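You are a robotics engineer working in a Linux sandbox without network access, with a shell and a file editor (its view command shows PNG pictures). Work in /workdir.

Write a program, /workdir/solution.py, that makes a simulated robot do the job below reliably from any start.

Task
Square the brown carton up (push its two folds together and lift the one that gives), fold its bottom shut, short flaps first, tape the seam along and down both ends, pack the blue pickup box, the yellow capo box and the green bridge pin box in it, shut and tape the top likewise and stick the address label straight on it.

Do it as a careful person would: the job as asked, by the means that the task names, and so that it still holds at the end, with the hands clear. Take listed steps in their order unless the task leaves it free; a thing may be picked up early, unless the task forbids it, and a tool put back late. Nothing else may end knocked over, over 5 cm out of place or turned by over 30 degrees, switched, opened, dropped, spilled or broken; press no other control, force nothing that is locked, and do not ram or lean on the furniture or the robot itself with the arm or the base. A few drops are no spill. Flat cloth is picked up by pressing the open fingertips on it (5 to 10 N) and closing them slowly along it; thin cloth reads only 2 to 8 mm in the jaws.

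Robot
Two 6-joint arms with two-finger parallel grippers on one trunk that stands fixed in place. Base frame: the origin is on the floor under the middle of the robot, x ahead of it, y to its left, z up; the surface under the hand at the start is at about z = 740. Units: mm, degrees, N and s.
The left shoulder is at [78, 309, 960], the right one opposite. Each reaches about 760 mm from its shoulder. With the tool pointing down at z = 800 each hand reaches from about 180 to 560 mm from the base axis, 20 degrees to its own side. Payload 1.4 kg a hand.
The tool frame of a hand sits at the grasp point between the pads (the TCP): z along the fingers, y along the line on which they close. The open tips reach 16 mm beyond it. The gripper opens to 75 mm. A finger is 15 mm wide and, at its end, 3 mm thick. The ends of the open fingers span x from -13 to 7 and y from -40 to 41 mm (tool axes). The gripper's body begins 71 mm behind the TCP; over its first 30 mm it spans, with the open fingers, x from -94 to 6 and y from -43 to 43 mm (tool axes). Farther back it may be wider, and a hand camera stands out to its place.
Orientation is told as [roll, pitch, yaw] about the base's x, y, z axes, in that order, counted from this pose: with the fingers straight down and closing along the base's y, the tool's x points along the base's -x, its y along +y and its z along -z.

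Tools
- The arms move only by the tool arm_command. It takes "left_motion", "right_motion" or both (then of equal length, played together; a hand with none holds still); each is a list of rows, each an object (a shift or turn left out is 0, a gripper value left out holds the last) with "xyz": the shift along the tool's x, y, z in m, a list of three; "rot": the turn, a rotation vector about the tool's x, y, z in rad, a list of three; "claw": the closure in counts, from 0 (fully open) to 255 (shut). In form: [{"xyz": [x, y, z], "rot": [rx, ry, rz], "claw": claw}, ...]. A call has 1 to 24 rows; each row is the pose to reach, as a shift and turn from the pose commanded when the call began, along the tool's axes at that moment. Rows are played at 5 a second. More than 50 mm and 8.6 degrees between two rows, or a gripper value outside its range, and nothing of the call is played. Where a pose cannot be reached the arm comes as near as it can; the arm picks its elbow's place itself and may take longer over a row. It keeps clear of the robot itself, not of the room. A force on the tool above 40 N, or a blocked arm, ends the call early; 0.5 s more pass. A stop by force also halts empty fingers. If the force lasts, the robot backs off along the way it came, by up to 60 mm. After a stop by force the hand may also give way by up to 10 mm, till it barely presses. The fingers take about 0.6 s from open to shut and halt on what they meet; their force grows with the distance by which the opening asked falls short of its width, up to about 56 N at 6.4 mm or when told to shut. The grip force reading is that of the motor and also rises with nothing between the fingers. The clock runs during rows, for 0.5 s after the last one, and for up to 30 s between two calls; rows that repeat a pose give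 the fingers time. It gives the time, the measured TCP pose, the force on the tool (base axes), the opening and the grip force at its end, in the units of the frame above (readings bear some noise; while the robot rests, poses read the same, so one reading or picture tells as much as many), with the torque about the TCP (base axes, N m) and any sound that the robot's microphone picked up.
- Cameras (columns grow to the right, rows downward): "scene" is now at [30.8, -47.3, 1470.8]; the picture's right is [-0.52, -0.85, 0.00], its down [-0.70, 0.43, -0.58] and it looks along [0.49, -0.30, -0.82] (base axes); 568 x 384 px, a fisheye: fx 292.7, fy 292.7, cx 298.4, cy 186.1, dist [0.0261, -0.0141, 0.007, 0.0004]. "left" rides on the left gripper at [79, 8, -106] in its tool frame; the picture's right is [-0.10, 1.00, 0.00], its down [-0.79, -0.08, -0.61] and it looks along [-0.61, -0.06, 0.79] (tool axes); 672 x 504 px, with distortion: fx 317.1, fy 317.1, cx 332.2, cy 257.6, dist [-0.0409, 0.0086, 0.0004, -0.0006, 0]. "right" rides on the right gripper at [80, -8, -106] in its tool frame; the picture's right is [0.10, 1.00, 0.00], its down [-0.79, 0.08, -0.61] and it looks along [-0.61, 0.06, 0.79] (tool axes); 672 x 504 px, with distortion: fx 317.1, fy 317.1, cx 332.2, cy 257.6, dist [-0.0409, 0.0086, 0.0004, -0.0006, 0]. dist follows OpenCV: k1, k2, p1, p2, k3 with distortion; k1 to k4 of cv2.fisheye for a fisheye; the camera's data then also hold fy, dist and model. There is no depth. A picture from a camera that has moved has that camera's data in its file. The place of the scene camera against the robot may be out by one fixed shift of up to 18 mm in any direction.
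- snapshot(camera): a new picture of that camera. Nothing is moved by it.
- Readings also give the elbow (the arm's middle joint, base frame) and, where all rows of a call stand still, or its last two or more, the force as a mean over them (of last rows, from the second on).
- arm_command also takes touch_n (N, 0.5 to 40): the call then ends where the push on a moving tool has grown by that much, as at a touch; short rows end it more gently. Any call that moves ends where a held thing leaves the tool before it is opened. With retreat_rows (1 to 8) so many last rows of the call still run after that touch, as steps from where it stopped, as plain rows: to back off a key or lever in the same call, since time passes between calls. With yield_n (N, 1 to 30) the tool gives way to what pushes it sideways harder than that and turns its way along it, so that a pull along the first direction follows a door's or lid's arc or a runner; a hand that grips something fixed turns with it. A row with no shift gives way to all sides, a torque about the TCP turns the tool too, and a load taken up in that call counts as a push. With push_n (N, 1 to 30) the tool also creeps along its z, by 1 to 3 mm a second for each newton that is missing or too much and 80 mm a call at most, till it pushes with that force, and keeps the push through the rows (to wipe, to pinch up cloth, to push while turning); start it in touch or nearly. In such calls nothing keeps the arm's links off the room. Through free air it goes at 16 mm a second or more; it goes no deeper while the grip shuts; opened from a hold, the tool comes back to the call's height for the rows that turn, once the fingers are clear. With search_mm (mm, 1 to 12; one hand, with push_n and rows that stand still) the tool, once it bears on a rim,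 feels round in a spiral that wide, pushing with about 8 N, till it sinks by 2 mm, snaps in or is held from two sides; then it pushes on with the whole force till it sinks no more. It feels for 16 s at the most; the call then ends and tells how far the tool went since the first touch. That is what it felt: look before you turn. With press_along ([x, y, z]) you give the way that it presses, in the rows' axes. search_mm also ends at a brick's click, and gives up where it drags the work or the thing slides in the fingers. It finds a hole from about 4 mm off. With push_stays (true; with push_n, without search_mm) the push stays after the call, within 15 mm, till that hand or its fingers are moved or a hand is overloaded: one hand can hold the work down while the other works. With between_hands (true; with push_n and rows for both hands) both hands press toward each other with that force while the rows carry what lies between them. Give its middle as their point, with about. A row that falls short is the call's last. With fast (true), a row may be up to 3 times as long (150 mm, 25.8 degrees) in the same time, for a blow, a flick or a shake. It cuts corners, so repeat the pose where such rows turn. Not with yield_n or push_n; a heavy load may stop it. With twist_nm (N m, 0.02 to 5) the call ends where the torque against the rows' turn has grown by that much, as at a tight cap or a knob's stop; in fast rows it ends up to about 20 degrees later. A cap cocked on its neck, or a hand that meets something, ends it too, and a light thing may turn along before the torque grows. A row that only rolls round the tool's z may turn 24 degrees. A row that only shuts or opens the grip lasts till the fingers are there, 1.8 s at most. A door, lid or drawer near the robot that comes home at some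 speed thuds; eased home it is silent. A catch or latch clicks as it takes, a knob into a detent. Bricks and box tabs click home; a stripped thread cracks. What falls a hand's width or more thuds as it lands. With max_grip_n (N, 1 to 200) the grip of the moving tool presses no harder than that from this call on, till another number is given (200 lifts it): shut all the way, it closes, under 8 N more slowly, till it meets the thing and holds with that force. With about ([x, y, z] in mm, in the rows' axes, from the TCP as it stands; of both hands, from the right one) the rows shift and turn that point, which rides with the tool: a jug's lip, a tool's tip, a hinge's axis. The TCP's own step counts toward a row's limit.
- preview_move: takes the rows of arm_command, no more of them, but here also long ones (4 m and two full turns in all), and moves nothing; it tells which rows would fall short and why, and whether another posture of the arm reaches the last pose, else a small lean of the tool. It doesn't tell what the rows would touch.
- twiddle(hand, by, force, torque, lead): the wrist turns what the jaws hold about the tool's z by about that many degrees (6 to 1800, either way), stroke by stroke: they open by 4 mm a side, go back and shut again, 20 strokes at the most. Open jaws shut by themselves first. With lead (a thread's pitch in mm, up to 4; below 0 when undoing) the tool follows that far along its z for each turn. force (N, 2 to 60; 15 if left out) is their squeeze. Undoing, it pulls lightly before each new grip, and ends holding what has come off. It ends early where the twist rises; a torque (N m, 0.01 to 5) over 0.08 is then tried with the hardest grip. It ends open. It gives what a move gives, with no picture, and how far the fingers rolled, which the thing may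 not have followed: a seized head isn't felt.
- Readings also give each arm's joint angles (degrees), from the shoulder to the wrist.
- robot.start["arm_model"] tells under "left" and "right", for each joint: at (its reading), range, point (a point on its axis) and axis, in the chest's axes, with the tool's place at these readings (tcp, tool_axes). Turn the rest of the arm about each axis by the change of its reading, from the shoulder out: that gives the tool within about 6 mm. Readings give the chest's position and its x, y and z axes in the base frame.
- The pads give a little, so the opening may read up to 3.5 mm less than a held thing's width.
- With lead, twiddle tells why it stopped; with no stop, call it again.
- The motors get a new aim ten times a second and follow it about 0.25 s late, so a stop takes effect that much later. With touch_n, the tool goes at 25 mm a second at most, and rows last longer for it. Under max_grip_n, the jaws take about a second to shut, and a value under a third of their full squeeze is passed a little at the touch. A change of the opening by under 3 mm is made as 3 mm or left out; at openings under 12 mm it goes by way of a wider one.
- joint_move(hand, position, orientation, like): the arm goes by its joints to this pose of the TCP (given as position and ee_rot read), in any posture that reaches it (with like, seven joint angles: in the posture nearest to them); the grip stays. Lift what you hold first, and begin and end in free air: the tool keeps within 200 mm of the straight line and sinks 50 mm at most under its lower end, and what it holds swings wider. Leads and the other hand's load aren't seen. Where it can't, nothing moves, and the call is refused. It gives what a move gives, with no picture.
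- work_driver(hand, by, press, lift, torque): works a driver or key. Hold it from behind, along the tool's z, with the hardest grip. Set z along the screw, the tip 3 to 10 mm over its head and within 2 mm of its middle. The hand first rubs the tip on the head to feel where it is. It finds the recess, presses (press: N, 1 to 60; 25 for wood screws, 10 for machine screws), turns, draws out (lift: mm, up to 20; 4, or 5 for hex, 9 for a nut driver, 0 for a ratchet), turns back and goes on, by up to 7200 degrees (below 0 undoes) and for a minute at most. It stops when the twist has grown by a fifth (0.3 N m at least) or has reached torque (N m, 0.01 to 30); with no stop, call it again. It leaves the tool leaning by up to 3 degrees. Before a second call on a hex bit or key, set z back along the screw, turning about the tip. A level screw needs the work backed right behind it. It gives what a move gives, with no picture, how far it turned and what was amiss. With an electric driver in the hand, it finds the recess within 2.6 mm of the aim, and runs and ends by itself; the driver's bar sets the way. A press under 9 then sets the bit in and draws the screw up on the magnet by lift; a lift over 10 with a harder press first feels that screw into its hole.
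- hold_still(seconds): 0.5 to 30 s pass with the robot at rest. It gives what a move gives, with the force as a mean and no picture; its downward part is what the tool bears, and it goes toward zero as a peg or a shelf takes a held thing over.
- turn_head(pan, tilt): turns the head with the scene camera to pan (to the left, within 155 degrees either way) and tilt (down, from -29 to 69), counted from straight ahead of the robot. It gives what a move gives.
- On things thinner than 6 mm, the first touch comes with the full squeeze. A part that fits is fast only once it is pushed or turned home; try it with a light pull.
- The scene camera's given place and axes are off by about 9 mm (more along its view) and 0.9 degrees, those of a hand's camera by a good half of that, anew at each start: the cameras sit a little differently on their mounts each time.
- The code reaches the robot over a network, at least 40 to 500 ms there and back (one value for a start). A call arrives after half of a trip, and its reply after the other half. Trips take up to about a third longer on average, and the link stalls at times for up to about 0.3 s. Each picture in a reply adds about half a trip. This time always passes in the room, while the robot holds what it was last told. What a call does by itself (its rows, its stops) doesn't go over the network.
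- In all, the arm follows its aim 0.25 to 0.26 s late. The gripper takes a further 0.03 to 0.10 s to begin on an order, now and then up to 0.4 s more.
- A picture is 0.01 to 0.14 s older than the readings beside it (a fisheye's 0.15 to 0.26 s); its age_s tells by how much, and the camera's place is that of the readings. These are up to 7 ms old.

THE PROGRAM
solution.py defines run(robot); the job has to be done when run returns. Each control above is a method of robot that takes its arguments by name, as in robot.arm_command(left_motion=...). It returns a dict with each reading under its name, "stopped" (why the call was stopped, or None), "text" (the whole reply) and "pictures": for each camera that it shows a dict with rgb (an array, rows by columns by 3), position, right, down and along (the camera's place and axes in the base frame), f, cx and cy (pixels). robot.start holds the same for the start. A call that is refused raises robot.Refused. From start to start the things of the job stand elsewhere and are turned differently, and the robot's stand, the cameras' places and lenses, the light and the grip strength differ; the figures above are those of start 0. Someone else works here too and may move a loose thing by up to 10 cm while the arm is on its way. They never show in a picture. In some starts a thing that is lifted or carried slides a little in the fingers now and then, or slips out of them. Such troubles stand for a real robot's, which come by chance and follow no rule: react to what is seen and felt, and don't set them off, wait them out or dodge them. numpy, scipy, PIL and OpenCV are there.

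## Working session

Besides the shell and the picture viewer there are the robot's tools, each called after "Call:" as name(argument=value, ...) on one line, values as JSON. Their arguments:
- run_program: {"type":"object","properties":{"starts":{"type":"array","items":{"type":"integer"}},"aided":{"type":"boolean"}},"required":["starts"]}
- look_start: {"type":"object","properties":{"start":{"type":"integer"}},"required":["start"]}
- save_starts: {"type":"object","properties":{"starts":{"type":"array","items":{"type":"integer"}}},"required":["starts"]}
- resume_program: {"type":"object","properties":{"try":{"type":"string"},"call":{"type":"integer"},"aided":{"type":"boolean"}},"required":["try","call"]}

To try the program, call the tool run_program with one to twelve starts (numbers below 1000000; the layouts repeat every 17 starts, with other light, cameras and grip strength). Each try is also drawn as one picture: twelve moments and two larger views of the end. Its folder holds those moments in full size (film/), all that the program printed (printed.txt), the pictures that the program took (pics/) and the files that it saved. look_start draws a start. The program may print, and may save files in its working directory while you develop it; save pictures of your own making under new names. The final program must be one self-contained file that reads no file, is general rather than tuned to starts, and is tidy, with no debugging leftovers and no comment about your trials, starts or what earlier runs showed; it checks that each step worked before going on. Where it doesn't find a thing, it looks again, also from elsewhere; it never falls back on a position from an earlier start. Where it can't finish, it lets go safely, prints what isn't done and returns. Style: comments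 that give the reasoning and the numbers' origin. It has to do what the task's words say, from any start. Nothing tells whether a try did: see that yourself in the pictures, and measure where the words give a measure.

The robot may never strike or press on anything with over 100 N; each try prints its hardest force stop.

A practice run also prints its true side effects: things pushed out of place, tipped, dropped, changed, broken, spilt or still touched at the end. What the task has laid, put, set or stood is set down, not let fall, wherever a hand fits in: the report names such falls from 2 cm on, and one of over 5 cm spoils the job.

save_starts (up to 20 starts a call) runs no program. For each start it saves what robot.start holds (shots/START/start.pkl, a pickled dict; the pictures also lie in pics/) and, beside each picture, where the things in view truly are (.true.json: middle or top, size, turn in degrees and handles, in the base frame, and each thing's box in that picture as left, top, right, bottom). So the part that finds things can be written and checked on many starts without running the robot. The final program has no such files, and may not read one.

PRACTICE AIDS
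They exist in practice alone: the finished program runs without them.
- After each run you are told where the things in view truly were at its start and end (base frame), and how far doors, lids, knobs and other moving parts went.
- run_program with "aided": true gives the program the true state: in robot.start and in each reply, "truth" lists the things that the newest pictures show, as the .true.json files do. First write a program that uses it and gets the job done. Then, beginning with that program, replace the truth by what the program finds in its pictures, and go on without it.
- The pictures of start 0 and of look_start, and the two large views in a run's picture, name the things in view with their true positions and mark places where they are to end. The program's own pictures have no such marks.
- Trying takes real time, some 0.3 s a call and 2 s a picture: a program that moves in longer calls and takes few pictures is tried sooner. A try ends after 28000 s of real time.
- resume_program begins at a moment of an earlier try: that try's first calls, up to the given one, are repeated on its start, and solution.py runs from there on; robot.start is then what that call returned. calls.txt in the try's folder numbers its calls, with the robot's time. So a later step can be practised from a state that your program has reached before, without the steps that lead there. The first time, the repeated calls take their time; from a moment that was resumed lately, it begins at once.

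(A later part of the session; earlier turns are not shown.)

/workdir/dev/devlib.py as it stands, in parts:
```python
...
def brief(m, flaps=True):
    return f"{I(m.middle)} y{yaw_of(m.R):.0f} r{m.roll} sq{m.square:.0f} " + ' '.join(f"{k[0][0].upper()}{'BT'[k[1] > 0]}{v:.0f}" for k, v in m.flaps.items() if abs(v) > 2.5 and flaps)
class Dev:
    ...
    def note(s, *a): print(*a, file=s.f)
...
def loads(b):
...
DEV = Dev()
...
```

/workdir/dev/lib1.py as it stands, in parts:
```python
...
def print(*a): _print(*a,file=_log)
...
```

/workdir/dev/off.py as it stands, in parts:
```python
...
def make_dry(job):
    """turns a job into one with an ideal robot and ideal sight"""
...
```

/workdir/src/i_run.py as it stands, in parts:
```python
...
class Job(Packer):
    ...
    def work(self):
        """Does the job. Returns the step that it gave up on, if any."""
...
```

```bash
cd /workdir; cat src/g_tape.py src/i_run.py
```

```text
# ------------------------------------------------------------------ taping

def shifted_gun(gun, by, degrees):
    """The lying gun, shifted, and turned about its middle."""
    R = rot_z(degrees) @ gun.R
    return Pose(gun.p + by + (gun.R - R) @ GUN_MIDDLE, R)


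def gun_offset(gun, goal):
    return goal.p + goal.R @ GUN_MIDDLE - gun.p - gun.R @ GUN_MIDDLE, wrap(yaw_of(goal.R) - yaw_of(gun.R))


def tape_shown(views, carton, others):
    """Which share of its right leg, of the seam and of its left leg shows tape; 1 for a part that is hidden."""
    edge, shares = LONG / 2 + CARD + np.pi / 2 * ROLLER, []
    for first, last in ((-edge - 40, -edge - 6), (-LONG / 2 + 5, LONG / 2 - 5), (edge + 6, edge + 40)):
        spots = np.array([roller + (ROLLER + 1) * press * 0.85 + w * np.cross(carton.way, Z) for w in (-10, 10)
                          for roller, press in (on_seam(carton, s) for s in np.arange(first, last, 5))])
        seen = [view.sees(spots, carton.blocks() + others) for view in views]
        found = sum(sees * sample(view.paint("tape"), view.pixels(spots)) for view, sees in zip(views, seen))
        shown = sum(seen) > 0
        DEV.tape(views, seen, spots)  #dev
        shares.append(np.mean(found[shown] > 0.4 * sum(seen)[shown]) if shown.sum() > 4 else 1.0)
    return shares


class Taper(Folder):
    """The steps with the tape gun."""

    def recheck_gun(self, views):
        gun = find_gun(views, self.carton.blocks(), self.gun)
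        if not gun or np.linalg.norm(gun_offset(self.gun, gun)[0]) > 20:
            raise Trouble("the gun is not where it was")
        self.gun = gun
        DEV.watched(self, 'gun')  #dev

    def at_handle(self, gun, up=0.0):
        """The right hand's pose for taking the gun, with the camera toward its head: only so can the wrist stand it up."""
        return wielding(gun_in_tool(SLANT), gun.p + up * Z, gun.R)

    def gun_room(self, gun):
        return min(self.right.room(self.at_handle(gun, up)) for up in (0, 80))

    def gun_spot(self):
        """A free place at which the gun lies so that the wrist can turn round to take it."""
        near = self.things(["gun"]) + self.carton.blocks() + self.spot(self.carton, *FOR_LONG_FLAPS).blocks()
        spots = []
        for dx, dy in itertools.product(range(-150, 91, 30), range(-90, 61, 30)):
            turned = (shifted_gun(self.gun, np.array([dx, dy, 0]), degrees) for degrees in range(0, 80, 3))
            spots += itertools.islice((gun for gun in turned if self.gun_room(gun) > 8), 1)

        def cost(gun):
            shift, degrees = gun_offset(self.gun, gun)
            return (np.linalg.norm(shift) / 200 + degrees / 150 + max(0, 70 - room_between(gun_blocks(gun), near)) / 30 +
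                    max(0, 10 - room_between(gun_blocks(gun), self.neighbours())) / 8 +
                    max(0, self.front + 75 - (gun.p + gun.R @ GUN_MIDDLE)[0]) / 10)
        if not spots:
            raise Unreachable("no way to take the gun")
        DEV.note('choose', 'gun spot', gun_offset(self.gun, min(spots, key=cost)), round(min(map(cost, spots)), 2))  #dev
        return min(spots, key=cost)

    def shift_gun(self, goal):
        """Drags the gun over the table by its handle, with the camera toward the robot."""
        body, arm = self.body, self.right

        def grasp(t, up, along, pitch):
            shift, degrees = gun_offset(self.gun, goal)
            gun = shifted_gun(self.gun, t * shift * [1, 1, 0], t * degrees)
            return Pose(gun.p + gun.R @ [along, *HANDLE[1:]] + up * Z, gun.R @ rpy(0, pitch, 0))

        shape, free = self.shape(arm, 50), self.around(without=["gun"])
        beside = [Obstacles(gun_blocks(gun)[1:]) for gun in (self.gun, goal)]
        how = best_of([((-200 - how[0]) / 150 + abs(how[1] + 15) / 100, shape,
                        [(grasp(t, up, *how), around) for t in (0, 1) for up in (0, 60) for around in (free, beside[t])], how)
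                       for how in itertools.product((-200, -215, -235), (0, -8, -15, -25, -35))], "drag the gun")
        self.approach(lambda: {arm: grasp(0, 60, *how)}, {arm: 50}, self.recheck_gun)
        body.move({arm: grasp(0, 0, *how)}, speed=50)
        self.seize(arm, "gun", 16, 27)
        body.move({arm: [grasp(t, 0, *how).pushing(2 * Z) for t in np.linspace(0, 1, 6)] + [grasp(1, 0, *how)]}, speed=50, spin=20)
        body.settle(arm, within=3)
        body.grip({arm: 50})
        body.move({arm: grasp(1, 60, *how)}, speed=80)
        self.gun = goal

    def hold_gun(self, held):
        self.held, arm = held, self.right
        arm.load = np.column_stack([held.p + GUN_BALLS[:, :3] @ held.R.T, GUN_BALLS[:, 3]])
        arm.weight, arm.weight_at = GUN_WEIGHT, held.p + held.R @ GUN_MIDDLE

    def take_gun(self):
        body, arm = self.body, self.right
        self.approach(lambda: {arm: self.at_handle(self.gun, 70)}, {arm: 60}, self.recheck_gun)
        body.move({arm: self.at_handle(self.gun)}, speed=50)
        body.settle(arm, within=2)
        self.seize(arm, "gun", 16, 27)
        self.hold_gun(gun_in_tool(SLANT))
        DEV.in_hand(self, 'taken')  #dev
        body.move({arm: [self.at_handle(self.gun, up) for up in (0, 80)]}, speed=60)

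    def put_gun_down(self):
        body, arm = self.body, self.right
        grasp = wielding(self.held, self.gun.p, self.gun.R)
        self.travel({arm: grasp.shifted(60 * Z)})
        DEV.in_hand(self, 'back')  #dev
        body.move({arm: [grasp.shifted(8 * Z)]}, speed=50)
        body.move({arm: [grasp, grasp.pushing(-arm.weight * Z, grasp.p + grasp.R @ arm.weight_at)]}, speed=15)
        arm.load, arm.weight, self.held = None, 0.0, None
        body.move({arm: grasp})
        body.grip({arm: 55})
        body.move({arm: grasp.shifted(70 * Z)}, speed=80)

    def fingertips(self, s, w, above, force, lean, heading, roll):
        """The left hand's pose with its fingertips on the shut face, s mm along the seam and w mm behind it."""
        way = self.carton.way
        toward, tip = -rot_z(heading) @ way, self.carton.middle + s * way + w * np.cross(way, Z) + (FACE + above) * Z
        return touching(tip, -Z, leaning(toward, lean, -toward) @ rot_z(roll)).pushing(-force * Z, tip)

    def shut(self):
        return self.carton.bent({(side, self.carton.upper_end): 90 for side in Carton.SIDES})

    def hold_shut(self):
        """Presses both long flaps down with the left hand, a fingertip on each; the jaws close as they sink."""
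        body, arm = self.body, self.left
        shape, around = self.shape(arm, OPEN), self.around(self.shut())
        lean = best_of([(lean / 100, shape, [(self.fingertips(60, 0, *step, lean, 0, 0), around) for step in ((70, 0), (0, 14))], lean)
                        for lean in (42, 46, 52, 60)], "hold the flaps shut")
        self.approach(lambda: {arm: self.fingertips(60, 0, 75, 0, lean, 0, 0)}, {arm: OPEN})
        for above, force, width in ((42, 0, OPEN), (25, 5, 62), (13, 8, 44), (3, 12, 28), (0, 14, 18)):
            body.move({arm: self.fingertips(60, 0, above, force, lean, 0, 0)}, speed=30, widths={arm: width})
        DEV.watched(self, 'shut', arm)  #dev
        if abs(arm.pose.p[2] - arm.goal.p[2]) > 14:
            raise Trouble("the long flaps don't go down together")
        self.expected, self.carton = self.carton, self.shut()

    def rolling(self, s, lean, force, gap=0.0):
        roller, press = on_seam(self.carton, s)
        return wielding(self.held, roller - gap * press, gun_axes(self.carton.way, lean)).pushing(force * press, roller)

    def lay_strip(self):
        """Lays one strip: up the right end, along the seam and down the left end.

        The tape sticks under 4 N or more. On an edge that push would throw the soft arm off its way,
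        so the roller goes round the edges just clear of them.
        """
        body, left, right = self.body, self.left, self.right
        top, edge = LONG / 2 + CARD - 10, LONG / 2 + CARD + np.pi / 2 * ROLLER
        wall, foot = edge + 12, edge + LEG
        aside = Pose([330, 380, 1080], rpy(0, -30, 10))

        def roll(*steps, speed=30):
            rows = right.line([self.rolling(*step) for step in steps], speed)
            body.play({right: rows, left: [hold.pushing(-0.6 * row.force * [1, 1, 0]) for row in rows]} if hold.force.any() else {right: rows})
            DEV.rolled(self, steps[-1])  #dev

        def feel(s, lean):
            """Rests the roller on a face, too lightly to stick, and so learns where that face is."""
            body.settle(right)
            for _ in range(5):
                roll((s, lean, 0), (s, lean, 2), speed=15)
                roller, press = on_seam(self.carton, s)
                beyond = (right.pose.p + right.pose.R @ self.held.p - roller) @ press
                self.carton = self.carton.moved(self.carton.middle + beyond * press, self.carton.R)
                if abs(beyond) < 3:
                    return
            raise Trouble("the roller does not find the carton")

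        def round_edge(first, last, leans):
            roll((first, leans[0], 0, 0), *[(s, lean, 0, 6) for s, lean in zip(np.linspace(first, last, 5), np.linspace(*leans, 5))])

        def let_go():
            body.move({left: [Pose(left.pose.p, left.goal.R), Pose(left.pose.p + 45 * unit(Z - left.goal.R[:, 2]), left.goal.R)]}, speed=60)

        self.travel({right: self.rolling(-foot, -5, 0, 50)}, exact=False)
        DEV.in_hand(self, 'upright')  #dev
        self.hold_shut()
        hold = left.goal
        body.move({right: self.rolling(-foot, -5, 0, 10)}, speed=60)
        feel(-foot, -5)
        roll((-foot, -5, 6), (-wall, -5, 6))
        round_edge(-wall, -top, (-5, 0))
        feel(-top, 0)
        roll((-top, 0, 7), (0, 5, 7))
        # Half of the strip holds the flaps. The left hand makes room, and comes back behind the gun.
        let_go()
        last_leg = [self.rolling(s, 49, force) for s, force in ((top, 0), (wall, 6), (foot, 6))]
        shape, behind = self.shape(left, 0), self.around(other=(self.shape(right), *last_leg))
        how = best_of([(abs(how[0] - 50) / 300 + how[1] / 200 + how[2] / 100 + abs(how[3] + 30) / 300 + abs(how[4]) / 600, shape,
                        [(self.fingertips(*how[:2], above, force, *how[2:]), behind) for above, force in ((0, 13), (30, 0))], how)
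                       for how in itertools.product((50, 85, 15), (32, 45, 58), (46, 54, 62, 75), range(-70, -9, 15), range(-90, 46, 45))],
                      "steady the carton")
        self.travel({left: aside}, {left: 0}, exact=False)
        hold = left.goal
        roll((top, 35, 7))
        roll((top, 35, 2), (top, 49, 1))
        self.travel({left: self.fingertips(*how[:2], 30, 0, *how[2:])})
        body.move({left: [self.fingertips(*how[:2], 0, force, *how[2:]) for force in (0, 14)]}, speed=25)
        hold = left.goal
        round_edge(top, wall + 3, (49, 49))
        feel(wall + 3, 49)
        roll((wall + 3, 49, 5), (foot + 5, 49, 5))
        roll((foot + 5, 33, 5))     # below 41 degrees the blade bears on the wall, and cuts
        roll((foot + 5, 45, 0), (foot + 5, 45, 0, 10))
        let_go()
        self.travel({left: aside}, exact=False)
        body.move({right: self.rolling(foot, 30, 0, 35).shifted(90 * Z)}, speed=80)
        self.expected = None

    def tape(self):
        self.take_gun()
        self.lay_strip()
        self.put_gun_down()
        views, carton = self.watch(), self.carton
        end = carton.middle - LONG / 2 * carton.way
        views += self.look_from(self.right, [end - far * carton.way + [back, 0, up] for far, back, up in
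                                             ((200, -100, 160), (180, -160, 170), (160, -200, 200))], end)
        shares = tape_shown(views, carton, self.things())
        DEV.note('tape', np.round(shares, 2).tolist(), self.body.heard)  #dev
        if min(shares) > 0.8 or DEV.trust:  #dev
            self.taped.add(carton.upper_end)
            self.carton = self.shut()


# --------------------------------------------------------------------- the job

class Job(Packer):
    """Chooses each step by what it sees, so that one that failed comes up again."""

    def __init__(self, robot):
        super().__init__(robot)
        self.tries, self.labelled = collections.Counter(), False

    def closing(self, end):
        """The steps that shut and tape an end: the name of each, whether it is due, and how to do it."""
        carton, which = self.carton, "top" if end > 0 else "bottom"
        angles = {side: carton.flaps[side, end] for side in carton.SIDES}

        def placing(work, where):
            name, goal = f"place the carton for {work}", self.spot(carton, *where)
            return name, self.tries[name] < 2 and off_place(carton, goal) > 35, lambda: self.slide(goal)

        if max(angles["front"], angles["back"]) < 30:
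            for arm in (self.right, self.left):
                yield f"fold the {arm.name} {which} flap", angles[arm.name] < 66, lambda: self.fold_short(arm)
            for side in ("left", "right"):      # below 80 degrees, a short flap jams the long ones
                name = f"crease the {side} {which} flap"
                yield name, angles[side] < (180, 82, 76, 76, 76)[self.tries[name]], lambda: self.crease(side)
        for side in (carton.far_side, carton.near_side):
            name = f"fold the {side} {which} flap"
            if angles[side] < (41 if self.tries[name] < 2 else 33):
                yield placing(f"its long {which} flaps", FOR_LONG_FLAPS)
                yield name, True, lambda: self.fold_long(side)
        yield placing(f"taping its {which}", FOR_TAPE)
        yield f"turn the gun for the {which}", self.gun_room(self.gun) < 2, lambda: self.shift_gun(self.gun_spot())
        yield f"tape the {which}", True, self.tape

    def steps(self):
        """All steps that are left, in their order."""
        carton = self.carton
        if not self.taped:
            if carton.roll == LYING:
                name = "square the carton up"
                yield name, carton.square < (74 if self.tries[name] < 2 else 55), self.square_up
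                yield "stand the carton up", True, lambda: self.stand_up(self.tries["stand the carton up"] < 3)
            yield "turn the bottom up", carton.roll != BOTTOM_UP, lambda: self.tip_over(BOTTOM_UP)
            yield from self.closing(-1)
        if 1 not in self.taped:
            yield f"turn the carton from {carton.roll} degrees", carton.roll != UPRIGHT, lambda: self.tip_over(UPRIGHT)
            for name in BOXES:
                yield "pack the " + name, name not in self.packed, lambda: self.pack(name)
            yield from self.closing(1)
        yield "stick the label on", not self.labelled, self.stick_label
        shift, degrees = gun_offset(self.gun, self.gun_home)
        yield "put the gun back", np.linalg.norm(shift) > 20 or abs(degrees) > 10, lambda: self.shift_gun(self.gun_home)

    def let_go(self):
        """After a step was broken off: slackens the arms, backs them off, and sets down what they carry."""
        body = self.body
        for arm in body.arms:
            if arm.load is not None and arm.width < 12:     # it has slipped out
                arm.load, arm.weight, self.held = None, 0.0, None if arm is self.right else self.held
        body.move({arm: arm.pose for arm in body.arms})
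        for arm in body.arms:
            if arm.load is None:
                body.grip({arm: max(arm.width + 12, 20)}, max_grip_n=200)
            shape, around = self.shape(arm), self.around()
            ways = [arm.goal.shifted(50 * unit(up * Z - back * arm.goal.R[:, 2])) for up, back in ((0.3, 1), (1, 1), (1, 0))]
            ways = [way for way in ways if arm.room(way) > 0]
            if ways and around.spare(shape, arm.goal) < 15:
                body.move({arm: max(ways, key=lambda way: around.spare(shape, way))}, speed=50)
        for arm in body.arms:
            if arm.load is None:
                self.travel({arm: lookout(arm)}, exact=False)
        for arm in body.arms:
            if self.held and arm is self.right:
                self.put_gun_down()
            elif arm.load is not None:
                self.travel({arm: self.carried[2].shifted(55 * Z)})
                self.put(arm, self.carried[2], 55 * Z)

    def work(self):
        """Does the job. Returns the step that it gave up on, if any."""
        shaken = False
        while True:
            try:
                if shaken:
                    self.let_go()
                self.watch(thoroughly=shaken)
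                name, step = next(((name, step) for name, due, step in self.steps() if due), (None, None))
                if not name or self.tries[name] >= 4:
                    return name
                self.tries[name] += 1
                DEV.step(self, name)  #dev
                shaken = False
                step()
            except (Trouble, self.body.robot.Refused) as trouble:
                print(f"{trouble}; letting go and looking again")
                DEV.note(DEV.n, 'TROUBLE', trouble)  #dev
                shaken += 1
                if shaken > 4:
                    return "get its hands free"
```

```bash
cd /workdir; cat src/h_pack.py; cat dev/off.py dev/b.py dev/py dev/l.sh
```

```text
# ------------------------------------------------------ packing and labelling

# Each box's place: how far behind the seam it is set down, and how high above the table. The hand gets
# into the carton only near its middle, and the short flaps need 6 cm at each end to be bent over. So
# the blue box is then shoved to the near wall, and the green one goes on the yellow one.
BERTHS = {"blue pickup box": (4, 7), "yellow capo box": (16, 7), "green bridge pin box": (16, 35)}


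def taking(box, pitch, roll, flip, along=0):
    """The pose at which a hand holds a box across its width, by its upper 13 mm, so far toward the camera's side."""
    return tip_at(box.at(-along * cosd(flip), z=box.half[2] - 13), box.R @ rot_z(flip) @ rpy(roll, pitch, 0))


def box_balls(box, tool):
    """Balls round a box, in the frame of the tool that holds it."""
    inner = np.array(list(itertools.product((-1, 0, 1), (-1, 1), (-1, 1)))) * (box.half - 8)
    return np.column_stack([(box.p + inner @ box.R.T - tool.p) @ tool.R, np.full(len(inner), 10)])


def shows_inside(views, carton, name):
    """Whether a box's colour shows on a patch of the carton's floor as large as half of its smallest side."""
    cells = np.stack(np.mgrid[-105:106:5, -25:-24, -70:71:5], -1).reshape(-1, 3) @ carton.R.T + carton.middle
    area = max(25 * (view.sees(cells, carton.blocks()) * sample(view.paint(name.split()[0]), view.pixels(cells))).sum() for view in views)
    DEV.note('inside', name, round(area))  #dev
    return area > np.prod(BOXES[name][1:]) / 2


class Packer(Taper):
    """The steps with the boxes and the label."""

    def pick(self, arm, name, how):
        def recheck(views):
            box = find_box(views, name, self.carton.blocks() + self.things([name]), self.boxes[name])
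            if not box or np.linalg.norm(box.p - self.boxes[name].p) > 20 or abs(box.half - self.boxes[name].half).any():
                raise Trouble(f"the {name} is not where it was")
            self.boxes[name] = box
            DEV.watched(self, name)  #dev

        self.approach(lambda: {arm: taking(self.boxes[name], *how).shifted(55 * Z)}, {arm: OPEN}, recheck)
        box = self.boxes[name]
        take = taking(box, *how)
        self.body.move({arm: take}, speed=60)
        self.seize(arm, name, 2 * box.half[1] - 6, 2 * box.half[1] + 4, max_grip_n=30)
        del self.boxes[name]
        arm.load, self.carried = box_balls(box, take), (name, box, take)
        self.body.move({arm: take.shifted(55 * Z)}, speed=80)

    def put(self, arm, pose, up):
        """Sets down the box in a hand that is at pose + up, and goes back there."""
        body, (name, box, take) = self.body, self.carried
        body.move({arm: pose.shifted(up * 14 / up[2])}, speed=70)
        body.settle(arm)
        body.move({arm: pose.shifted(-2 * Z)}, speed=25)
        DEV.note('down', arm.pose.p - arm.goal.p)  #dev
        turned, arm.load = pose.R @ take.R.T, None
        self.boxes[name] = Block(pose.p + turned @ (box.p - take.p), rot_z(yaw_of(turned @ box.R)), 2 * box.half)
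        body.grip({arm: 2 * box.half[1] + 7}, max_grip_n=200)
        body.move({arm: pose.shifted(up)}, speed=80)

    def relay(self, name):
        """Moves a box to where the right hand can take it from straight above."""
        box, spots = self.boxes[name], []
        around = self.around(without=[name])
        for x, y, yaw in itertools.product(range(250, 490, 30), range(-90, 151, 30), (0, 45, 90, 135)):
            spot = Block([x, y, box.p[2]], rot_z(yaw), 2 * box.half)
            if x > self.front + 55 and around.gaps(spot.p + np.linspace(-1, 1, 5)[:, None] * spot.R[:, 0] * spot.half[0])[1:].min() > 55:
                spots.append((np.hypot(x - 330, y) / 300, spot))
        spots = [(cost, spot) for cost, spot in sorted(spots, key=lambda s: s[0]) if max(
            ease(self.shape(self.right, OPEN), [(taking(spot, 8, 0, flip, 12).shifted(up * Z), around) for up in (0, 55)])
            for flip in (0, 180)) > 0.7][:24]
        options = []
        for arm in self.body.arms:
            shape = self.shape(arm, OPEN)
            for how in itertools.product(range(-60, 61, 10), (0, 12, -12, 24, -24), (0, 180)):
                stations = [(taking(box, *how).shifted(up * Z), around) for up in (0, 55)]
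                if ease(shape, stations, 0) > 0:
                    for (cost, spot), turned in itertools.product(spots, (0, 180)):
                        put = taking(spot, how[0], 0, how[2] + turned)
                        options.append((cost + abs(how[0]) / 100 + abs(how[1]) / 25, shape,
                                        [(put.shifted(up * Z), around) for up in (0, 55)] + stations, (arm, how, put)))
        arm, how, put = best_of(options, "fetch the " + name)
        DEV.note('dry', arm.name, how, put.p)  #dev
        self.pick(arm, name, how)
        self.travel({arm: put.shifted(55 * Z)})
        self.put(arm, put, 55 * Z)

    def pack(self, name):
        """Sets a box down in the carton, lengthwise and midway between its ends; or first fetches it.

        The hand is nearly as long and as wide as the carton. Leaning a little toward the robot, it keeps
        its wrist off the far flap.
        """
        if name not in self.boxes:
            raise Trouble(f"the {name} is not to be seen")
        arm, box, (lane, floor) = self.right, self.boxes[name], BERTHS[name]

        def berth(how, lean, sense):
            """The hand's pose with the box in place, and the way up from there."""
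            way, far, tilt = self.carton.way, np.cross(self.carton.way, Z), turn(-lean * self.carton.way)
            edge = self.carton.middle + (lane - box.half[1]) * far + (floor - FACE) * Z
            tilted = Block(edge + tilt @ (box.half[1] * far + box.half[2] * Z), tilt @ axes(Z, sense * way), 2 * box.half)
            return taking(tilted, *how), (TALL + FLAP + 25 - floor) * Z + (1.4 * lean - lane) * far

        shape, around, inside, options = self.shape(arm, 2 * box.half[1] + 7), self.around(without=[name]), Obstacles(self.carton.blocks()), []
        for pitch, flip, lean, along, sense in itertools.product((8, 0), (0, 180), (3, 7, 11), (0, 3, -3), (1, -1)):
            how = (pitch, 0, flip, 2 * pitch - 4 + along)
            put, up = berth(how, lean, sense)
            options.append((lean / 100 + abs(along) / 50, shape, [(taking(box, *how).shifted(h * Z), around) for h in (0, 55)] +
                            [(put.shifted(t * up), inside) for t in (0, 1, 0.3, 0.6)], (how, lean, sense)))
        try:
            way = best_of(options, "pack the " + name, -0.25)
        except Unreachable:
            return self.relay(name)
        self.pick(arm, name, way[0])
        self.approach(lambda: {arm: Pose.shifted(*berth(*way))}, None)
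        self.put(arm, *berth(*way))
        self.packed.append(name)
        if name == next(iter(BERTHS)):
            self.shove(name)
        if not shows_inside(self.glance(arm), self.carton, name):
            self.packed.remove(name)
        DEV.watched(self, name)  #dev

    def shove(self, name):
        """Pushes a box that the right hand has just set down against the carton's near wall."""
        body, arm, carton, box = self.body, self.right, self.carton, self.boxes[name]
        far, camera = np.cross(carton.way, Z), carton.way * np.sign(carton.way @ arm.goal.R[:, 0])

        def tips(w, up, lean):
            return tip_at(carton.middle + w * far - 4 * camera + (box.p[2] + box.half[2] + up - carton.middle[2]) * Z, leaning(far, lean, camera))

        behind, end = (box.p - carton.middle) @ far + box.half[1] + 17, 2 * box.half[1] - WIDE / 2 + 9
        body.move({arm: tips(20, 110, 8)}, speed=80, widths={arm: 0})
        body.move({arm: [tips(behind, 15, 15), tips(behind, -12, 15)]}, speed=60)
        body.move({arm: tips(end, -12, 3)}, speed=40)
        body.move({arm: [tips(end + 8, 10, 3), tips(0, 160, 3)]}, speed=80)

    # ---------------------------------------------------------------- the label

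    def stick_label(self):
        """Pulls the label off its feeder by the free end, and lays it along the seam, where the right hand presses it on."""
        body, left, right = self.body, self.left, self.right
        if not self.label:
            raise Trouble("the label is not to be seen")

        def grasp(depth, up, dip, flip):
            label = self.label
            return tip_at(label.at(y=depth - label.half[1], z=up), axes(cosd(dip) * label.R[:, 1] - sind(dip) * Z, flip * label.R[:, 0]))

        def lay(s, up, dip):
            way = self.carton.way
            return tip_at(self.carton.middle + s * way + (FACE + up) * Z, axes(-cosd(dip) * way - sind(dip) * Z, flip * np.cross(Z, way)))

        def dab(s, up, force, lean, heading, spin):
            way = self.carton.way
            spot = self.carton.middle + s * way + (FACE + up) * Z
            return touching(spot, -Z, leaning(rot_z(heading) @ way, lean, -way) @ rot_z(spin)).pushing(-force * Z, spot)

        def press(s):
            body.move({right: [Pose(right.goal.p + 14 * Z * right.goal.force.any(), right.goal.R), dab(s, 14, 0, *how)]}, speed=60)
            body.move({right: [dab(s, 0, 0, *how), dab(s, 0, 6, *how)]}, speed=20)

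        def recheck(views):
            label = find_label(views, self.carton.blocks(), self.label)
            if not label or np.linalg.norm(label.p - self.label.p) > 20:
                raise Trouble("the label is not where it was")
            self.label = label
            DEV.watched(self, 'label')  #dev

        shape, around, options = self.shape(left, 26), self.around(without=["feeder"]), []
        for dip, flip in itertools.product((12, 20, 28), (1, -1)):
            options.append((dip / 50, shape, [(grasp(*step, dip, flip), around) for step in ((14, 0), (-30, 0), (-90, 30))] +
                            [(lay(43, up, 27), Obstacles([])) for up in (10, 110)], (dip, flip)))
        dip, flip = best_of(options, "take the label")
        shape, around = self.shape(right, 0), self.around(other=(self.shape(left, 26), lay(43, 12, 27), lay(43, 110, 10)))
        how = best_of([(abs(how[0] - 25) / 100 + abs(how[1]) / 200, shape,
                        [(dab(*step, *how), around) for step in ((-120, 70, 0), (-40, 0, 6), (0, 0, 6))], how)
                       for how in itertools.product((15, 25, 35, 45), range(-90, 31, 30), range(-180, 180, 45))], "press the label on")
        self.travel({right: dab(-120, 70, 0, *how)}, {right: 0})
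        self.approach(lambda: {left: grasp(-30, 0, dip, flip)}, {left: 26}, recheck)
        body.move({left: grasp(14, 0, dip, flip)}, speed=40)
        body.settle(left)
        body.grip({left: 0})
        body.move({left: [grasp(depth, up, dip, flip) for depth, up in ((0, 4), (-30, 12), (-90, 30))]}, speed=30)
        # The label droops by 28 degrees; the hand dips with it as it sinks, so that the free end touches first.
        left.load = np.array([[0, 0, TIP + 50, 30], [0, 0, TIP + 90, 45.0]])
        self.approach(lambda: {left: lay(43, 110, 10)}, None, lambda views: self.recheck_carton(views, False))
        self.label = left.load = None
        DEV.in_hand(self, 'label')  #dev
        for up, dip in ((70, 15), (45, 20), (25, 24), (13, 27)):
            body.move({left: lay(43, up, dip)}, speed=25)
            body.settle(left)
        body.move({right: dab(-40, 40, 0, *how)}, speed=60)
        press(-40)
        press(-12)
        body.grip({left: 12})
        body.move({left: [lay(80, 16, 27), lay(130, 60, 27)]}, speed=25)
        self.travel({left: lookout(left)}, exact=False)
        for s in (10, 30, 48):
            press(s)
        body.move({right: [Pose(right.goal.p, right.goal.R), dab(30, 70, 0, *how)]}, speed=60)
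        self.labelled = True
# offline helper: from off import *  (library + loaders of saved pictures)
import glob,sys
exec(''.join(open(f).read() for f in sorted(glob.glob('/workdir/src/*.py')))+open('/workdir/dev/devlib.py').read())
class Fake:
    def __init__(s,reply): s.start=dict(reply,text='')
def recs(run): return [pickle.load(open(f,'rb')) for f in sorted(glob.glob(f'/workdir/runs/{run}/p[0-9]*.pkl'))]
def view_of(d,b=None,cal=False):
    b=b or Body(Fake(d['reply'])); b.take(dict(d['reply'],text=''))
    if cal:
        for a,c in zip(b.arms,d['cal'][0]): a.offset,a.shift,a.camera=c
        b.head=d['cal'][1]
    p=dict(d['pic']); p['rgb']=cv2.imdecode(p['rgb'],1); return View(p,b,d['cam'])
def shot(run,*ns):
    """job (as it was at the first of these snapshots) and views; sets the truth"""
    views=[]; job=None; DEV.truth={}
    for n in ns:
        d=pickle.load(open(glob.glob(f'/workdir/runs/{run}/q{n:04d}.pkl')[0],'rb')); st=loads(d['state']); job=job or st['job']; DEV.gauge=st['gauge']; DEV.seen=st['seen']; DEV.n=n
        DEV.eat(d); p=dict(d['pic']); p['rgb']=cv2.imdecode(p['rgb'],1); views.append(View(p,st['job'].body,d['cam']))
    return job,views
class Dry:
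    """a robot that goes exactly where it is told"""
    class Refused(Exception): pass
    def __init__(s,reply):
        s.start=s.r=dict(reply,stopped=None,text='',pictures={}); s.rows=0
        s.pose={h:Pose(reply[h+'_position'],rpy(*reply[h+'_ee_rot'])) for h in('left','right')}
    def arm_command(s,**k):
        s.r=dict(s.r)
        for h in s.pose:
            if h+'_motion' in k:
                m=k[h+'_motion'][-1]; n=len(k[h+'_motion'])
                if 'claw' in m: s.r[h+'_grip_width']=75*(1-m['claw']/255)
        s.rows+=n; return s.r
def survey(n): return f'030_start{n}' if n in (0,1,2,3,4,5,10,11) else f'064_start{n}'
def layout(n): return pickle.load(open(f'/workdir/runs/{survey(n)}/truth.pkl','rb'))
_cal={}
def surveyed(n):
    """body and calibrated survey views of layout n"""
    if not _cal: [_cal.update(pickle.load(open(f'/workdir/tmp/cal{k}.pkl','rb'))) for k in (0,1)]
    rs=recs(survey(n)); b=Body(Fake(rs[0]['reply'])); views=[view_of(dict(d,cal=_cal[n]['cal']),b,True) for d in rs]
    for v,(p,R) in zip(views,_cal[n]['poses']): v.p,v.R=p,R
    return b,views,_cal[n]['spots']
def make_dry(job):
    """turns a job into one with an ideal robot and ideal sight"""
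    job.body.robot=Dry(job.body.reply); job.body.adrift=False
    def moved(b,paths):
        for a in b.arms: a.q=a.joints_for(a.goal)
    def watch(thoroughly=False):
        job.travel({a:lookout(a) for a in job.body.arms},exact=False); job.carton,job.expected=job.expected or job.carton,None; return []
    def seize(arm,what,least,most,**o): job.body.grip({arm:(least+most)/2})
    def approach(poses,widths,recheck=None): job.travel(poses(),widths,exact=False)
    DEV.moved=moved; job.watch=watch; job.seize=seize; job.approach=approach; job.glance=lambda *a:[]; job.body.look=lambda c:None; job.body.settle=lambda *a,**k:None
    DEV.in_hand=DEV.watched=DEV.rolled=lambda *a:None; DEV.pack=lambda j:None
    globals().update(tape_shown=lambda *a:[1],shows_inside=lambda *a:True)
    return job
# b.py [run call] [< experiment] : build solution.py from src/*.py + dev hooks + the experiment on stdin (default: the whole job)
import sys,pickle,glob,base64
lib=''.join(open(f).read() for f in sorted(glob.glob('/workdir/src/*.py')))+open('/workdir/dev/devlib.py').read()
if len(sys.argv)>2:
    h=pickle.load(open(glob.glob(f'/workdir/runs/{sys.argv[1]}/states.pkl')[0],'rb')); n=int(sys.argv[2])
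    lib=lib.replace('RESUME = None',f'RESUME = ({n}, {base64.b64encode(h[n][1])!r})')
exp='' if sys.stdin.isatty() else sys.stdin.read()
open('/workdir/solution.py','w').write(lib+(exp or 'def run(robot): dev_run(robot)\n'))
#!/bin/bash
PYTHONPATH=$PYTHONPATH:/workdir/dev exec python "$@"
#!/bin/bash
# l.sh run : compact log
cut -c1-${2:-190} /workdir/runs/$1*/log.txt | sed 's/ u \[/ u[/; s/v \[ *-\?0\. *-\?0\. -100.\] //; s/low 0\.[0-9] //; s/RB9. //; s/LB9. //; s/; the commanded pose.*//; s/\[ */[/g; s/  */ /g' | grep -v '^route [a-z]* 0.0'
```

```bash
cd /workdir; cat dev/devlib.py; cat tmp/mkjobs.py
```

```text
import os, time, warnings, base64, traceback
warnings.simplefilter('ignore')
np.set_printoptions(precision=1, suppress=True, linewidth=200)
def I(v): return '[' + ' '.join(f'{x:.0f}' for x in np.round(v) + 0) + ']'
def brief(m, flaps=True):
    return f"{I(m.middle)} y{yaw_of(m.R):.0f} r{m.roll} sq{m.square:.0f} " + ' '.join(f"{k[0][0].upper()}{'BT'[k[1] > 0]}{v:.0f}" for k, v in m.flaps.items() if abs(v) > 2.5 and flaps)
class Dev:
    """development hooks: logging, state saving for resume"""
    trust = True
    def __init__(s):
        s.f = open('log.txt', 'w', buffering=1) if os.path.exists('.link') else None
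        s.n = 0; s.truth = {}; s.states = {}; s.t0 = time.time(); s.gauge = None; s.job = None; s.seen = None; s.stop_at = None; s.aided = False; s.want = False
    def note(s, *a): print(*a, file=s.f)
    def hook(s, robot):
        dev = s
        class Proxy:
            start = robot.start; Refused = robot.Refused
            def __getattr__(p, name):
                def g(**kw):
                    dev.n += 1; r = getattr(robot, name)(**kw); dev.eat(r); return r
                return g
        s.eat(robot.start); return Proxy()
    def eat(s, r):
        for t in r.get('truth') or []: s.truth[t['name']] = dict(t, n=s.n); s.aided = True
    def moved(s, b, paths):
        r = b.reply
        if r['stopped']: s.note(s.n, 'STOP', r['stopped'][:110])
        extra = [l for l in r['text'].split('\n') if any(w in l for w in ('thud', 'short', 'clear of', 'snap'))]
        if extra: s.note(s.n, 'TEXT', extra)
    def pack(s, job):
        b = job.body; robot, reply = b.robot, b.reply; b.robot = None; b.reply = {k: v for k, v in reply.items() if k not in ('pictures', 'truth')}
        try: return dumps(dict(job=job, gauge=s.gauge, seen=s.seen))
        finally: b.robot, b.reply = robot, reply
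    def step(s, job, name):
        s.note(f'== {s.n} {name} #{job.tries[name]} ({time.time() - s.t0:.0f} s)')
        job.tries[name] -= 1; s.states[s.n] = (name, s.pack(job)); job.tries[name] += 1
        if s.f: pickle.dump(s.states, open('states.pkl', 'wb'))
        if s.stop_at and s.stop_at(job, name): raise SystemExit
    def looked(s, b, cam, r):
        c = r['pictures'][cam]; k = 1 if cam == 'scene' else -1
        cv2.imwrite(f'v{s.n:04d}{cam[0]}.jpg', c['rgb'][::k, ::k, ::-1], [1, 90])
        d = dict(c); d['rgb'] = cv2.imencode('.png', c['rgb'])[1]
        pickle.dump(dict(n=s.n, cam=cam, pic=d, truth=r.get('truth'), state=s.pack(s.job)), open(f'q{s.n:04d}.pkl', 'wb'))
    def chose(s, what, e, score):
        if e == -np.inf: return s.note('choose', what, 'NONE')
        shape, st, ans = s.best; txt = ''
        if e < 0.3:
            k = int(np.argmin([ease(shape, [x]) for x in st])); txt = f'station {k}/{len(st)} ' + why(st[k][1], shape, st[k][0])
        s.note('choose', what, round(e, 2), [x for x in ans if np.isscalar(x)] if isinstance(ans, tuple) else ans, txt)
    def surveyed(s, job, error):
        s.note('survey dz', error[2].round(1), 'front', job.front, 'border', job.border, 'leaflet', I(job.leaflet.p), 'gun', job.gun and I(job.gun.p), 'label', job.label and I(job.label.p), list(job.boxes))
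        if not s.aided: return
        pairs = [(b.p, s.truth[k]['centre']) for k, b in job.boxes.items() if k in s.truth] + [(job.carton.wall('front').p, s.truth['brown carton']['centre'])]
        if job.gun and 'red tape gun' in s.truth: pairs.append((job.gun.p + job.gun.R @ [-141.5, 50.3, 1], s.truth['red tape gun']['centre']))
        a, t = np.array(pairs, float).transpose(1, 0, 2); a0, t0 = a.mean(0), t.mean(0); a, t = a - a0, t - t0
        R = rot_z(atan2d((t[:, 0] * a[:, 1] - t[:, 1] * a[:, 0]).sum(), (t[:, :2] * a[:, :2]).sum())); s.gauge = (R, (a0 - R @ t0) * [1, 1, 0])
        s.note('gauge', (a0 - t0).round(1), round(yaw_of(R), 2), 'res', abs(a - t @ R.T).max(0).round(1))
    def at(s, p): return s.gauge[0] @ np.array(p, float) + s.gauge[1]
    def true_carton(s, like):
        """the carton as the truth has it, in the calibration's frame"""
        fresh = {k[13:]: t for k, t in s.truth.items() if k.startswith('brown carton') and t['n'] >= s.n - 2}
        if len(fresh) < 3: return None
        old = s.seen or like
        a = next((t['now'] if k != 'back wall' else 180 - t['now'] for k, t in fresh.items() if k.endswith('wall')), old.square)
        flaps = {**old.flaps, **{(k.split()[0], 1 if 'top' in k else -1): t['now'] for k, t in fresh.items() if k.endswith('flap')}}
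        def res(x, R):
            m = Carton(x[:3], turn(x[3:]) @ R, a, flaps)
            r = [(m.wall(k.split()[0] if k else 'front') if not k.endswith('flap') else m.flap(k.split()[0], 1 if 'top' in k else -1)).p - s.at(t['centre']) for k, t in fresh.items() if k != 'inside']
            return np.r_[np.ravel(r), x[3:] * 1e-3]
        f, R = min(((least_squares(res, np.r_[c.p, 0, 0, 0], args=(c.R,)), c.R) for c in (like, old)), key=lambda r: r[0].cost)
        m = s.seen = Carton(f.x[:3], turn(f.x[3:]) @ R, a, flaps); m.fresh = [k for k in fresh if k.endswith('flap')]; return m
    def watched(s, job, what, arm=None):
        if arm: return s.note('     ', s.n, what, *[f'{a.name[0]} err {I(a.pose.p - a.goal.p)} F {I(a.force_at(a.pose.p + TIP * a.pose.R[:, 2]))}' for a in job.body.arms if a is arm or a.goal.force.any()])
        c = job.carton; txt = ''
        if s.gauge:
            def off(name, p):
                t = s.truth.get(name); return I(p - s.at(t['centre'])) if t and t['n'] >= s.n - 2 else None
            if what in ('watch', 'close'):
                m = s.true_carton(c)
                if m:
                    bad = [f"{k[0][0].upper()}{'BT'[k[1] > 0]}{v:.0f}" for k, v in m.flaps.items() if abs(v - c.flaps[k]) > 5 and f"{k[0]} {'top' if k[1] > 0 else 'bottom'} flap" in m.fresh]
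                    txt = f'| err {I(c.middle - m.middle)} {I(turn_of(c.R @ m.R.T))} sq{c.square - m.square:.0f} ' + ('TRUE ' + ' '.join(bad) if bad else '')
            elif what == 'gun': txt = f"gun err {off('red tape gun', job.gun.p + job.gun.R @ [-141.5, 50.3, 1])}"
            elif what == 'label': txt = f"label err {off('address label', job.label.p)}"
            elif what in job.boxes:
                t = s.truth.get(what); txt = f'err {off(what, job.boxes[what].p)}'
                if what in job.packed and t: txt += f" in carton {I((s.at(t['centre']) - c.middle) @ c.R)} yaw {t['yaw'] - yaw_of(c.R):.0f} tilt {t['tilt']} age {s.n - t['n']}"
        s.note('  ', s.n, what, brief(c) if what in ('watch', 'close') else '', txt)
    def rolled(s, job, step):
        R = job.right; e = (R.pose.p + R.pose.R @ job.held.p - R.goal.p - R.goal.R @ job.held.p); w = job.carton.way
        s.note('     ', s.n, 'roll', I(step), 'err', I([e @ w, e @ np.cross(w, Z), e[2]]), 'w', R.width, 'L', I(job.left.pose.p - job.left.goal.p), len(job.body.heard))
    def in_hand(s, job, what):
        job.glance(job.right) if what != 'label' else job.glance(job.left, job.right)
        t = s.truth.get('red tape gun'); R = job.right.pose
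        if what == 'label' or not s.gauge or not t or t['n'] < s.n - 1: return s.note('  ', s.n, 'in hand', what, s.truth.get('address label') if what == 'label' else '')
        G = Pose(R.p + R.R @ job.held.p, R.R @ job.held.R)
        s.note('  ', s.n, 'in hand', what, 'centre', I((s.at(t['centre']) - G.p) @ G.R - [-141.5, 50.3, 1]), 'handle', I((s.at(t['handles'][0]) - G.p) @ G.R - [-235, 32, 1]), 'tilt', t['tilt'], round(np.degrees(np.arccos(G.R[2, 2]))), 'w', job.right.width)
    def tape(s, views, seen, spots):
        for v, k in zip(views, seen):
            if k.sum() > 4: s.note('      tape', v.name, k.sum(), 'hue sat light', [np.percentile(sample(c.astype(np.float32), v.pixels(spots[k])), (10, 50, 90)).round(2).tolist() for c in v.colours[:2]])
def dumps(o):
    import io
    class P(pickle.Pickler):
        def reducer_override(p, x):
            if type(x).__name__ in ('Job', 'Body', 'Arm', 'Pose', 'Block', 'Carton'): return dict, (), None, None, iter([('__class', type(x).__name__), *x.__dict__.items()])
            return NotImplemented
    f = io.BytesIO(); P(f).dump(o); return f.getvalue()
def loads(b):
    done = {}
    def conv(x):
        if id(x) in done: return done[id(x)]
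        if isinstance(x, dict) and '__class' in x:
            o = done[id(x)] = object.__new__(globals()[x['__class']]); o.__dict__.update({k: conv(v) for k, v in x.items() if k != '__class'}); return o
        if type(x) is dict: return {k: conv(v) for k, v in x.items()}
        if type(x) in (list, tuple): return type(x)(map(conv, x))
        return x
    raw = pickle.loads(b); return conv(raw)
def why(obs,shape,pose):
    points, radii, want = shape.spheres(pose)
    gap = obs.gaps(points)-radii-want
    b,k=np.unravel_index(gap.argmin(),gap.shape)
    o=f'room {shape.arm.room(pose):.0f} q{I(shape.arm.joints_for(pose))} gap {gap.min():.0f} to {b} {I(obs.p[b])} by {I(shape.balls[k]) if k<len(shape.balls) else k-len(shape.balls)}'
    told=shape.spheres(pose,True)[0]; deck=(obs.gaps(told,slice(1,2))[0]-10-radii).min()
    if deck<5: o+=f' deck {deck:.0f}'
    if obs.other:
        for t in (False,True):
            p=shape.spheres(pose,t)[0]; m,r,_=obs.other[t]; d=cdist(p,m)-r-radii[:,None]
            if t: d=np.where(np.maximum(radii[:,None],r)>34,d-40,999)
            o+=f' other{int(t)} {d.min():.0f}'
    return o
def overlay(scale=2, most=3, pad=25):
    """crops of the last fit: green = matched, red = not; big = rim"""
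    outlines, own, ok, sd = DEV.fitted; ims = []; k = 0; order = np.argsort([-len(o.block) for o in outlines])[:most]
    for i, o in enumerate(outlines):
        good = ok[k:k + len(o.block)]; k += len(o.block)
        if i not in order: continue
        lo = np.maximum(o.pixels.min(0) - pad, 0).astype(int); hi = (o.pixels.max(0) + pad).astype(int)
        im = o.view.rgb[lo[1]:hi[1], lo[0]:hi[0]]; s = min(440 / im.shape[1], 330 / im.shape[0]); im = cv2.resize(im, None, fx=s, fy=s, interpolation=cv2.INTER_CUBIC)
        for p, g, r in zip((o.pixels - lo + .5) * s - .5, good, o.rim): cv2.circle(im, tuple((p * 16).astype(int)), 24 if r else 10, (0, 255, 0) if g else (255, 0, 0), -1, cv2.LINE_AA, 4)
        if o.view.arm: im = im[::-1, ::-1]
        t = np.zeros((330, 440, 3), np.uint8); t[:im.shape[0], :im.shape[1]] = im[:330, :440]; ims.append(t)
    return np.hstack(ims + [np.zeros((330, 440, 3), np.uint8)] * (most - len(ims)))[..., ::-1]
RESUME = None
DEV = Dev()
def dev_job(robot):
    robot = DEV.hook(robot)
    if RESUME:
        d = loads(base64.b64decode(RESUME[1])); job = DEV.job = d['job']; DEV.n, DEV.gauge, DEV.seen = RESUME[0], d['gauge'], d['seen']
        job.body.robot = robot; job.body.take(robot.start)
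    else:
        job = DEV.job = Job(robot); job.survey()
    return job
def dev_run(robot, stop_at=None):
    DEV.stop_at = stop_at
    try:
        job = dev_job(robot); left = job.work(); DEV.note('END', left, DEV.n, round(time.time() - DEV.t0), 'clock', job.body.reply['clock']); print('END', left)
        t = DEV.truth.get('address label')
        if t and DEV.gauge: DEV.note('label', I((DEV.at(t['centre']) - job.carton.middle) @ job.carton.R), 'yaw', t['yaw'] - yaw_of(job.carton.R), t['tilt'], t['size'])
    except SystemExit: DEV.note('END stop')
    except Exception: DEV.note('END crash', traceback.format_exc()); print('crash')
# jobs as they are after the survey, for dry runs
from off import *
DEV.note=lambda *a:None
for n in map(int,sys.argv[1:]):
    b,views,spots=surveyed(n); job=Job(Fake(b.reply)); job.body=b; job.left,job.right=b.arms; b.start_afresh(); views=views[:-1]; t0=time.time()
    job.carton=Carton([400,-150,TABLE+CARD],rot_z(-90),2); ok=job.update(views,guess=True)
    dz=(np.median([x.p[2]-x.half[2] for x in job.boxes.values()]+[job.carton.lowest-1])-TABLE)*Z
    for v in views: v.p=v.p-dz
    job.update(views); job.leaflet=find_leaflet(spots-dz,views); job.front,job.border=find_station(views,job.things())
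    print(n,ok,brief(job.carton),len(job.boxes),bool(job.gun),bool(job.label),job.front,job.border,round(time.time()-t0),flush=True)
    open(f'/workdir/tmp/job{n}.pkl','wb').write(DEV.pack(job))
```

```bash
cd /workdir; cat > .gitignore <<'E'
runs/
shots/
pics/
start0/
tmp/*.pkl
tmp/*.png
tmp/*.jpg
__pycache__
E
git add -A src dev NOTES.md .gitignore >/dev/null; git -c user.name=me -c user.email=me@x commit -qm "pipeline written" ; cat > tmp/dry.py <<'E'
# dry run of the whole job on layouts
from off import *
for n in map(int,sys.argv[1:]):
    job=make_dry(loads(open(f'/workdir/tmp/job{n}.pkl','rb').read())['job'])
    f=open(f'/workdir/tmp/dry{n}.txt','w',buffering=1); DEV.note=lambda *a:print(*a,file=f)
    t0=DEV.t0=time.time(); DEV.states={}
    def step(j,name):
        DEV.note(f'== {name} #{j.tries[name]} ({time.time()-t0:.0f} s) {brief(j.carton,False)}')
        if j.tries[name]>2: raise SystemExit
    DEV.step=step
    try: r=job.work()
    except SystemExit: r='stuck'
    except Exception: r='crash'; DEV.note(traceback.format_exc())
    DEV.note('END',r,job.body.robot.rows); print(n,r,round(time.time()-t0),job.body.robot.rows,flush=True)
E
export OMP_NUM_THREADS=1 OPENBLAS_NUM_THREADS=1; timeout 500 dev/py tmp/dry.py 11; grep -v '^route [a-z]* 0.0' tmp/dry11.txt | cut -c1-220
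```

```text
11 None 29 3335
== square the carton up #1 (0 s) [388 -236 748] y-86 r0 sq2 
choose hold the left fold 0.89 [0, 37] 
choose lead the right fold 0.93 [0] 
28 -16.2
== stand the carton up #1 (1 s) [389 -253 820] y-86 r0 sq85 
choose stand the carton up 1.0 [30, -20] 
choose slide the carton 1.0 [32, 15, 1] 
choose slide the carton 0.82 [40, 0, 1] 
route right -19.4 12 [-26.  13.] [-28, -11, -5, -1, 3, 25, 50, 59, 70, 82, 94, 106]
== stand the carton up #2 (4 s) [415 -190 818] y-108 r0 sq85 
choose stand the carton up 1.0 [30, -20] 
== fold the right bottom flap #1 (6 s) [415 -205 865] y-78 r270 sq85 
choose hold a flap 1.0 [45, 70] 
choose fold a short flap 0.49 [15, 4, 90] 
== fold the left bottom flap #1 (7 s) [414 -200 865] y-78 r270 sq89 
choose hold a flap 0.49 [90, 88] 
choose fold a short flap 0.14 [35, 0, 90] station 4/8 room 38 q[50 43 58 45 75 -2] gap 3 to 25 [398 -127 913] by [7 3 16 0] other0 15 other1 7
== crease the left bottom flap #1 (8 s) [415 -245 865] y-79 r270 sq89 
choose crease a flap 1.0 [8, -30] 
== crease the right bottom flap #1 (8 s) [415 -245 865] y-79 r270 sq89 
choose crease a flap 1.0 [8, -30] 
== fold the back bottom flap #1 (8 s) [415 -245 865] y-79 r270 sq89 
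choose hold a long flap 1.0 22 
== fold the front bottom flap #1 (9 s) [415 -245 865] y-79 r270 sq89 
choose hold a long flap 1.0 8 
== turn the gun for the bottom #1 (9 s) [415 -215 865] y-59 r270 sq89 
choose gun spot (array([-0., -0.,  0.]), np.float64(21.0)) 0.14
choose drag the gun 1.0 [-200, -25] 
== tape the bottom #1 (10 s) [415 -215 865] y-59 r270 sq89 
choose hold the flaps shut 1.0 42 
choose steady the carton 1.0 [50, 58, 62, -40, -45] 
tape [1] []
== turn the carton from 270 degrees #1 (13 s) [415 -215 865] y-59 r270 sq89 
choose turn the carton 0.91 [40, -15, 0] 
choose turn the carton 1.0 [40, -40, 0] 
== turn the carton from 180 degrees #1 (13 s) [415 -205 818] y-69 r180 sq89 
choose turn the carton 1.0 [40, 15, 0] 
choose turn the carton 1.0 [40, -15, 0] 
== pack the blue pickup box #1 (14 s) [415 -205 792] y-78 r90 sq89 
choose pack the blue pickup box 0.18 [3, -1] station 2/6 room 31 q[8 30 112 33 89 87] gap -3 to 8 [490 -188 881] by 2
route right -15.6 34 [ 13. -50.] [140, 156, 178, 203, 212, 222, 231, 236, 241, 245, 247, 249, 237, 212, 186, 163, 144, 125, 107, 88, 70, 50, 32, 16, 18, 34, 42, 33, 20, 19, 26, -1, -33, -49]
route right -16.7 28 [-50.  13.] [-51, -52, -46, -39, -32, -24, -14, -5, 4, 15, 37, 59, 81, 78, 64, 52, 41, 20, 0, 1, 3, 10, 12, 17, 22, 34, 45, 53]
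down [ 0.  0. -0.]
== pack the yellow capo box #1 (20 s) [415 -205 792] y-78 r90 sq89 
choose pack the yellow capo box 0.24 [11, -1] station 2/6 room 32 q[6 29 119 20 80 86] gap -2 to 8 [490 -188 881] by 2
down [-0.  0.  0.]
== pack the green bridge pin box #1 (21 s) [415 -205 792] y-78 r90 sq89 
choose pack the green bridge pin box -15.09 [3, 1] station 1/6 room -46 q[218 163 220 131 222 164] gap -88 to 1 [20 0 790] by 10 deck -94
choose fetch the green bridge pin box 1.0 [] 
dry left (0, 0, 180) [340.    0.  768.4]
down [0. 0. 0.]
== pack the green bridge pin box #2 (22 s) [415 -205 792] y-78 r90 sq89 
choose pack the green bridge pin box 1.0 [11, 1] 
down [-0.  0. -0.]
== fold the right top flap #1 (23 s) [415 -205 792] y-78 r90 sq89 
choose hold a flap 1.0 [45, 70] 
choose fold a short flap 1.0 [15, 0, 90] 
== fold the left top flap #1 (24 s) [415 -205 792] y-78 r90 sq89 
choose hold a flap 1.0 [90, 88] 
choose fold a short flap 0.39 [35, 0, 90] 
== crease the left top flap #1 (25 s) [415 -245 792] y-79 r90 sq89 
choose crease a flap 1.0 [8, -30] 
== crease the right top flap #1 (25 s) [415 -245 792] y-79 r90 sq89 
choose crease a flap 1.0 [8, -30] 
== fold the front top flap #1 (25 s) [415 -245 792] y-79 r90 sq89 
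choose hold a long flap 0.27 22 station 4/7 room 3 q[56 56 119 -85 88 -83] gap 51 to 1 [20 0 790] by 3
== fold the back top flap #1 (26 s) [415 -245 792] y-79 r90 sq89 
choose hold a long flap 0.58 8 
== tape the top #1 (26 s) [415 -215 792] y-59 r90 sq89 
choose hold the flaps shut 1.0 42 
choose steady the carton 1.0 [50, 58, 54, -40, -45] 
tape [1] []
== stick the label on #1 (29 s) [415 -215 792] y-59 r90 sq89 
choose take the label 1.0 [12, -1] 
choose press the label on 1.0 [15, -30, -135] 
== put the gun back #1 (29 s) [415 -215 792] y-59 r90 sq89 
choose drag the gun 1.0 [-200, -25] 
END None 3335bash: git: command not found
bash: git: command not found
```

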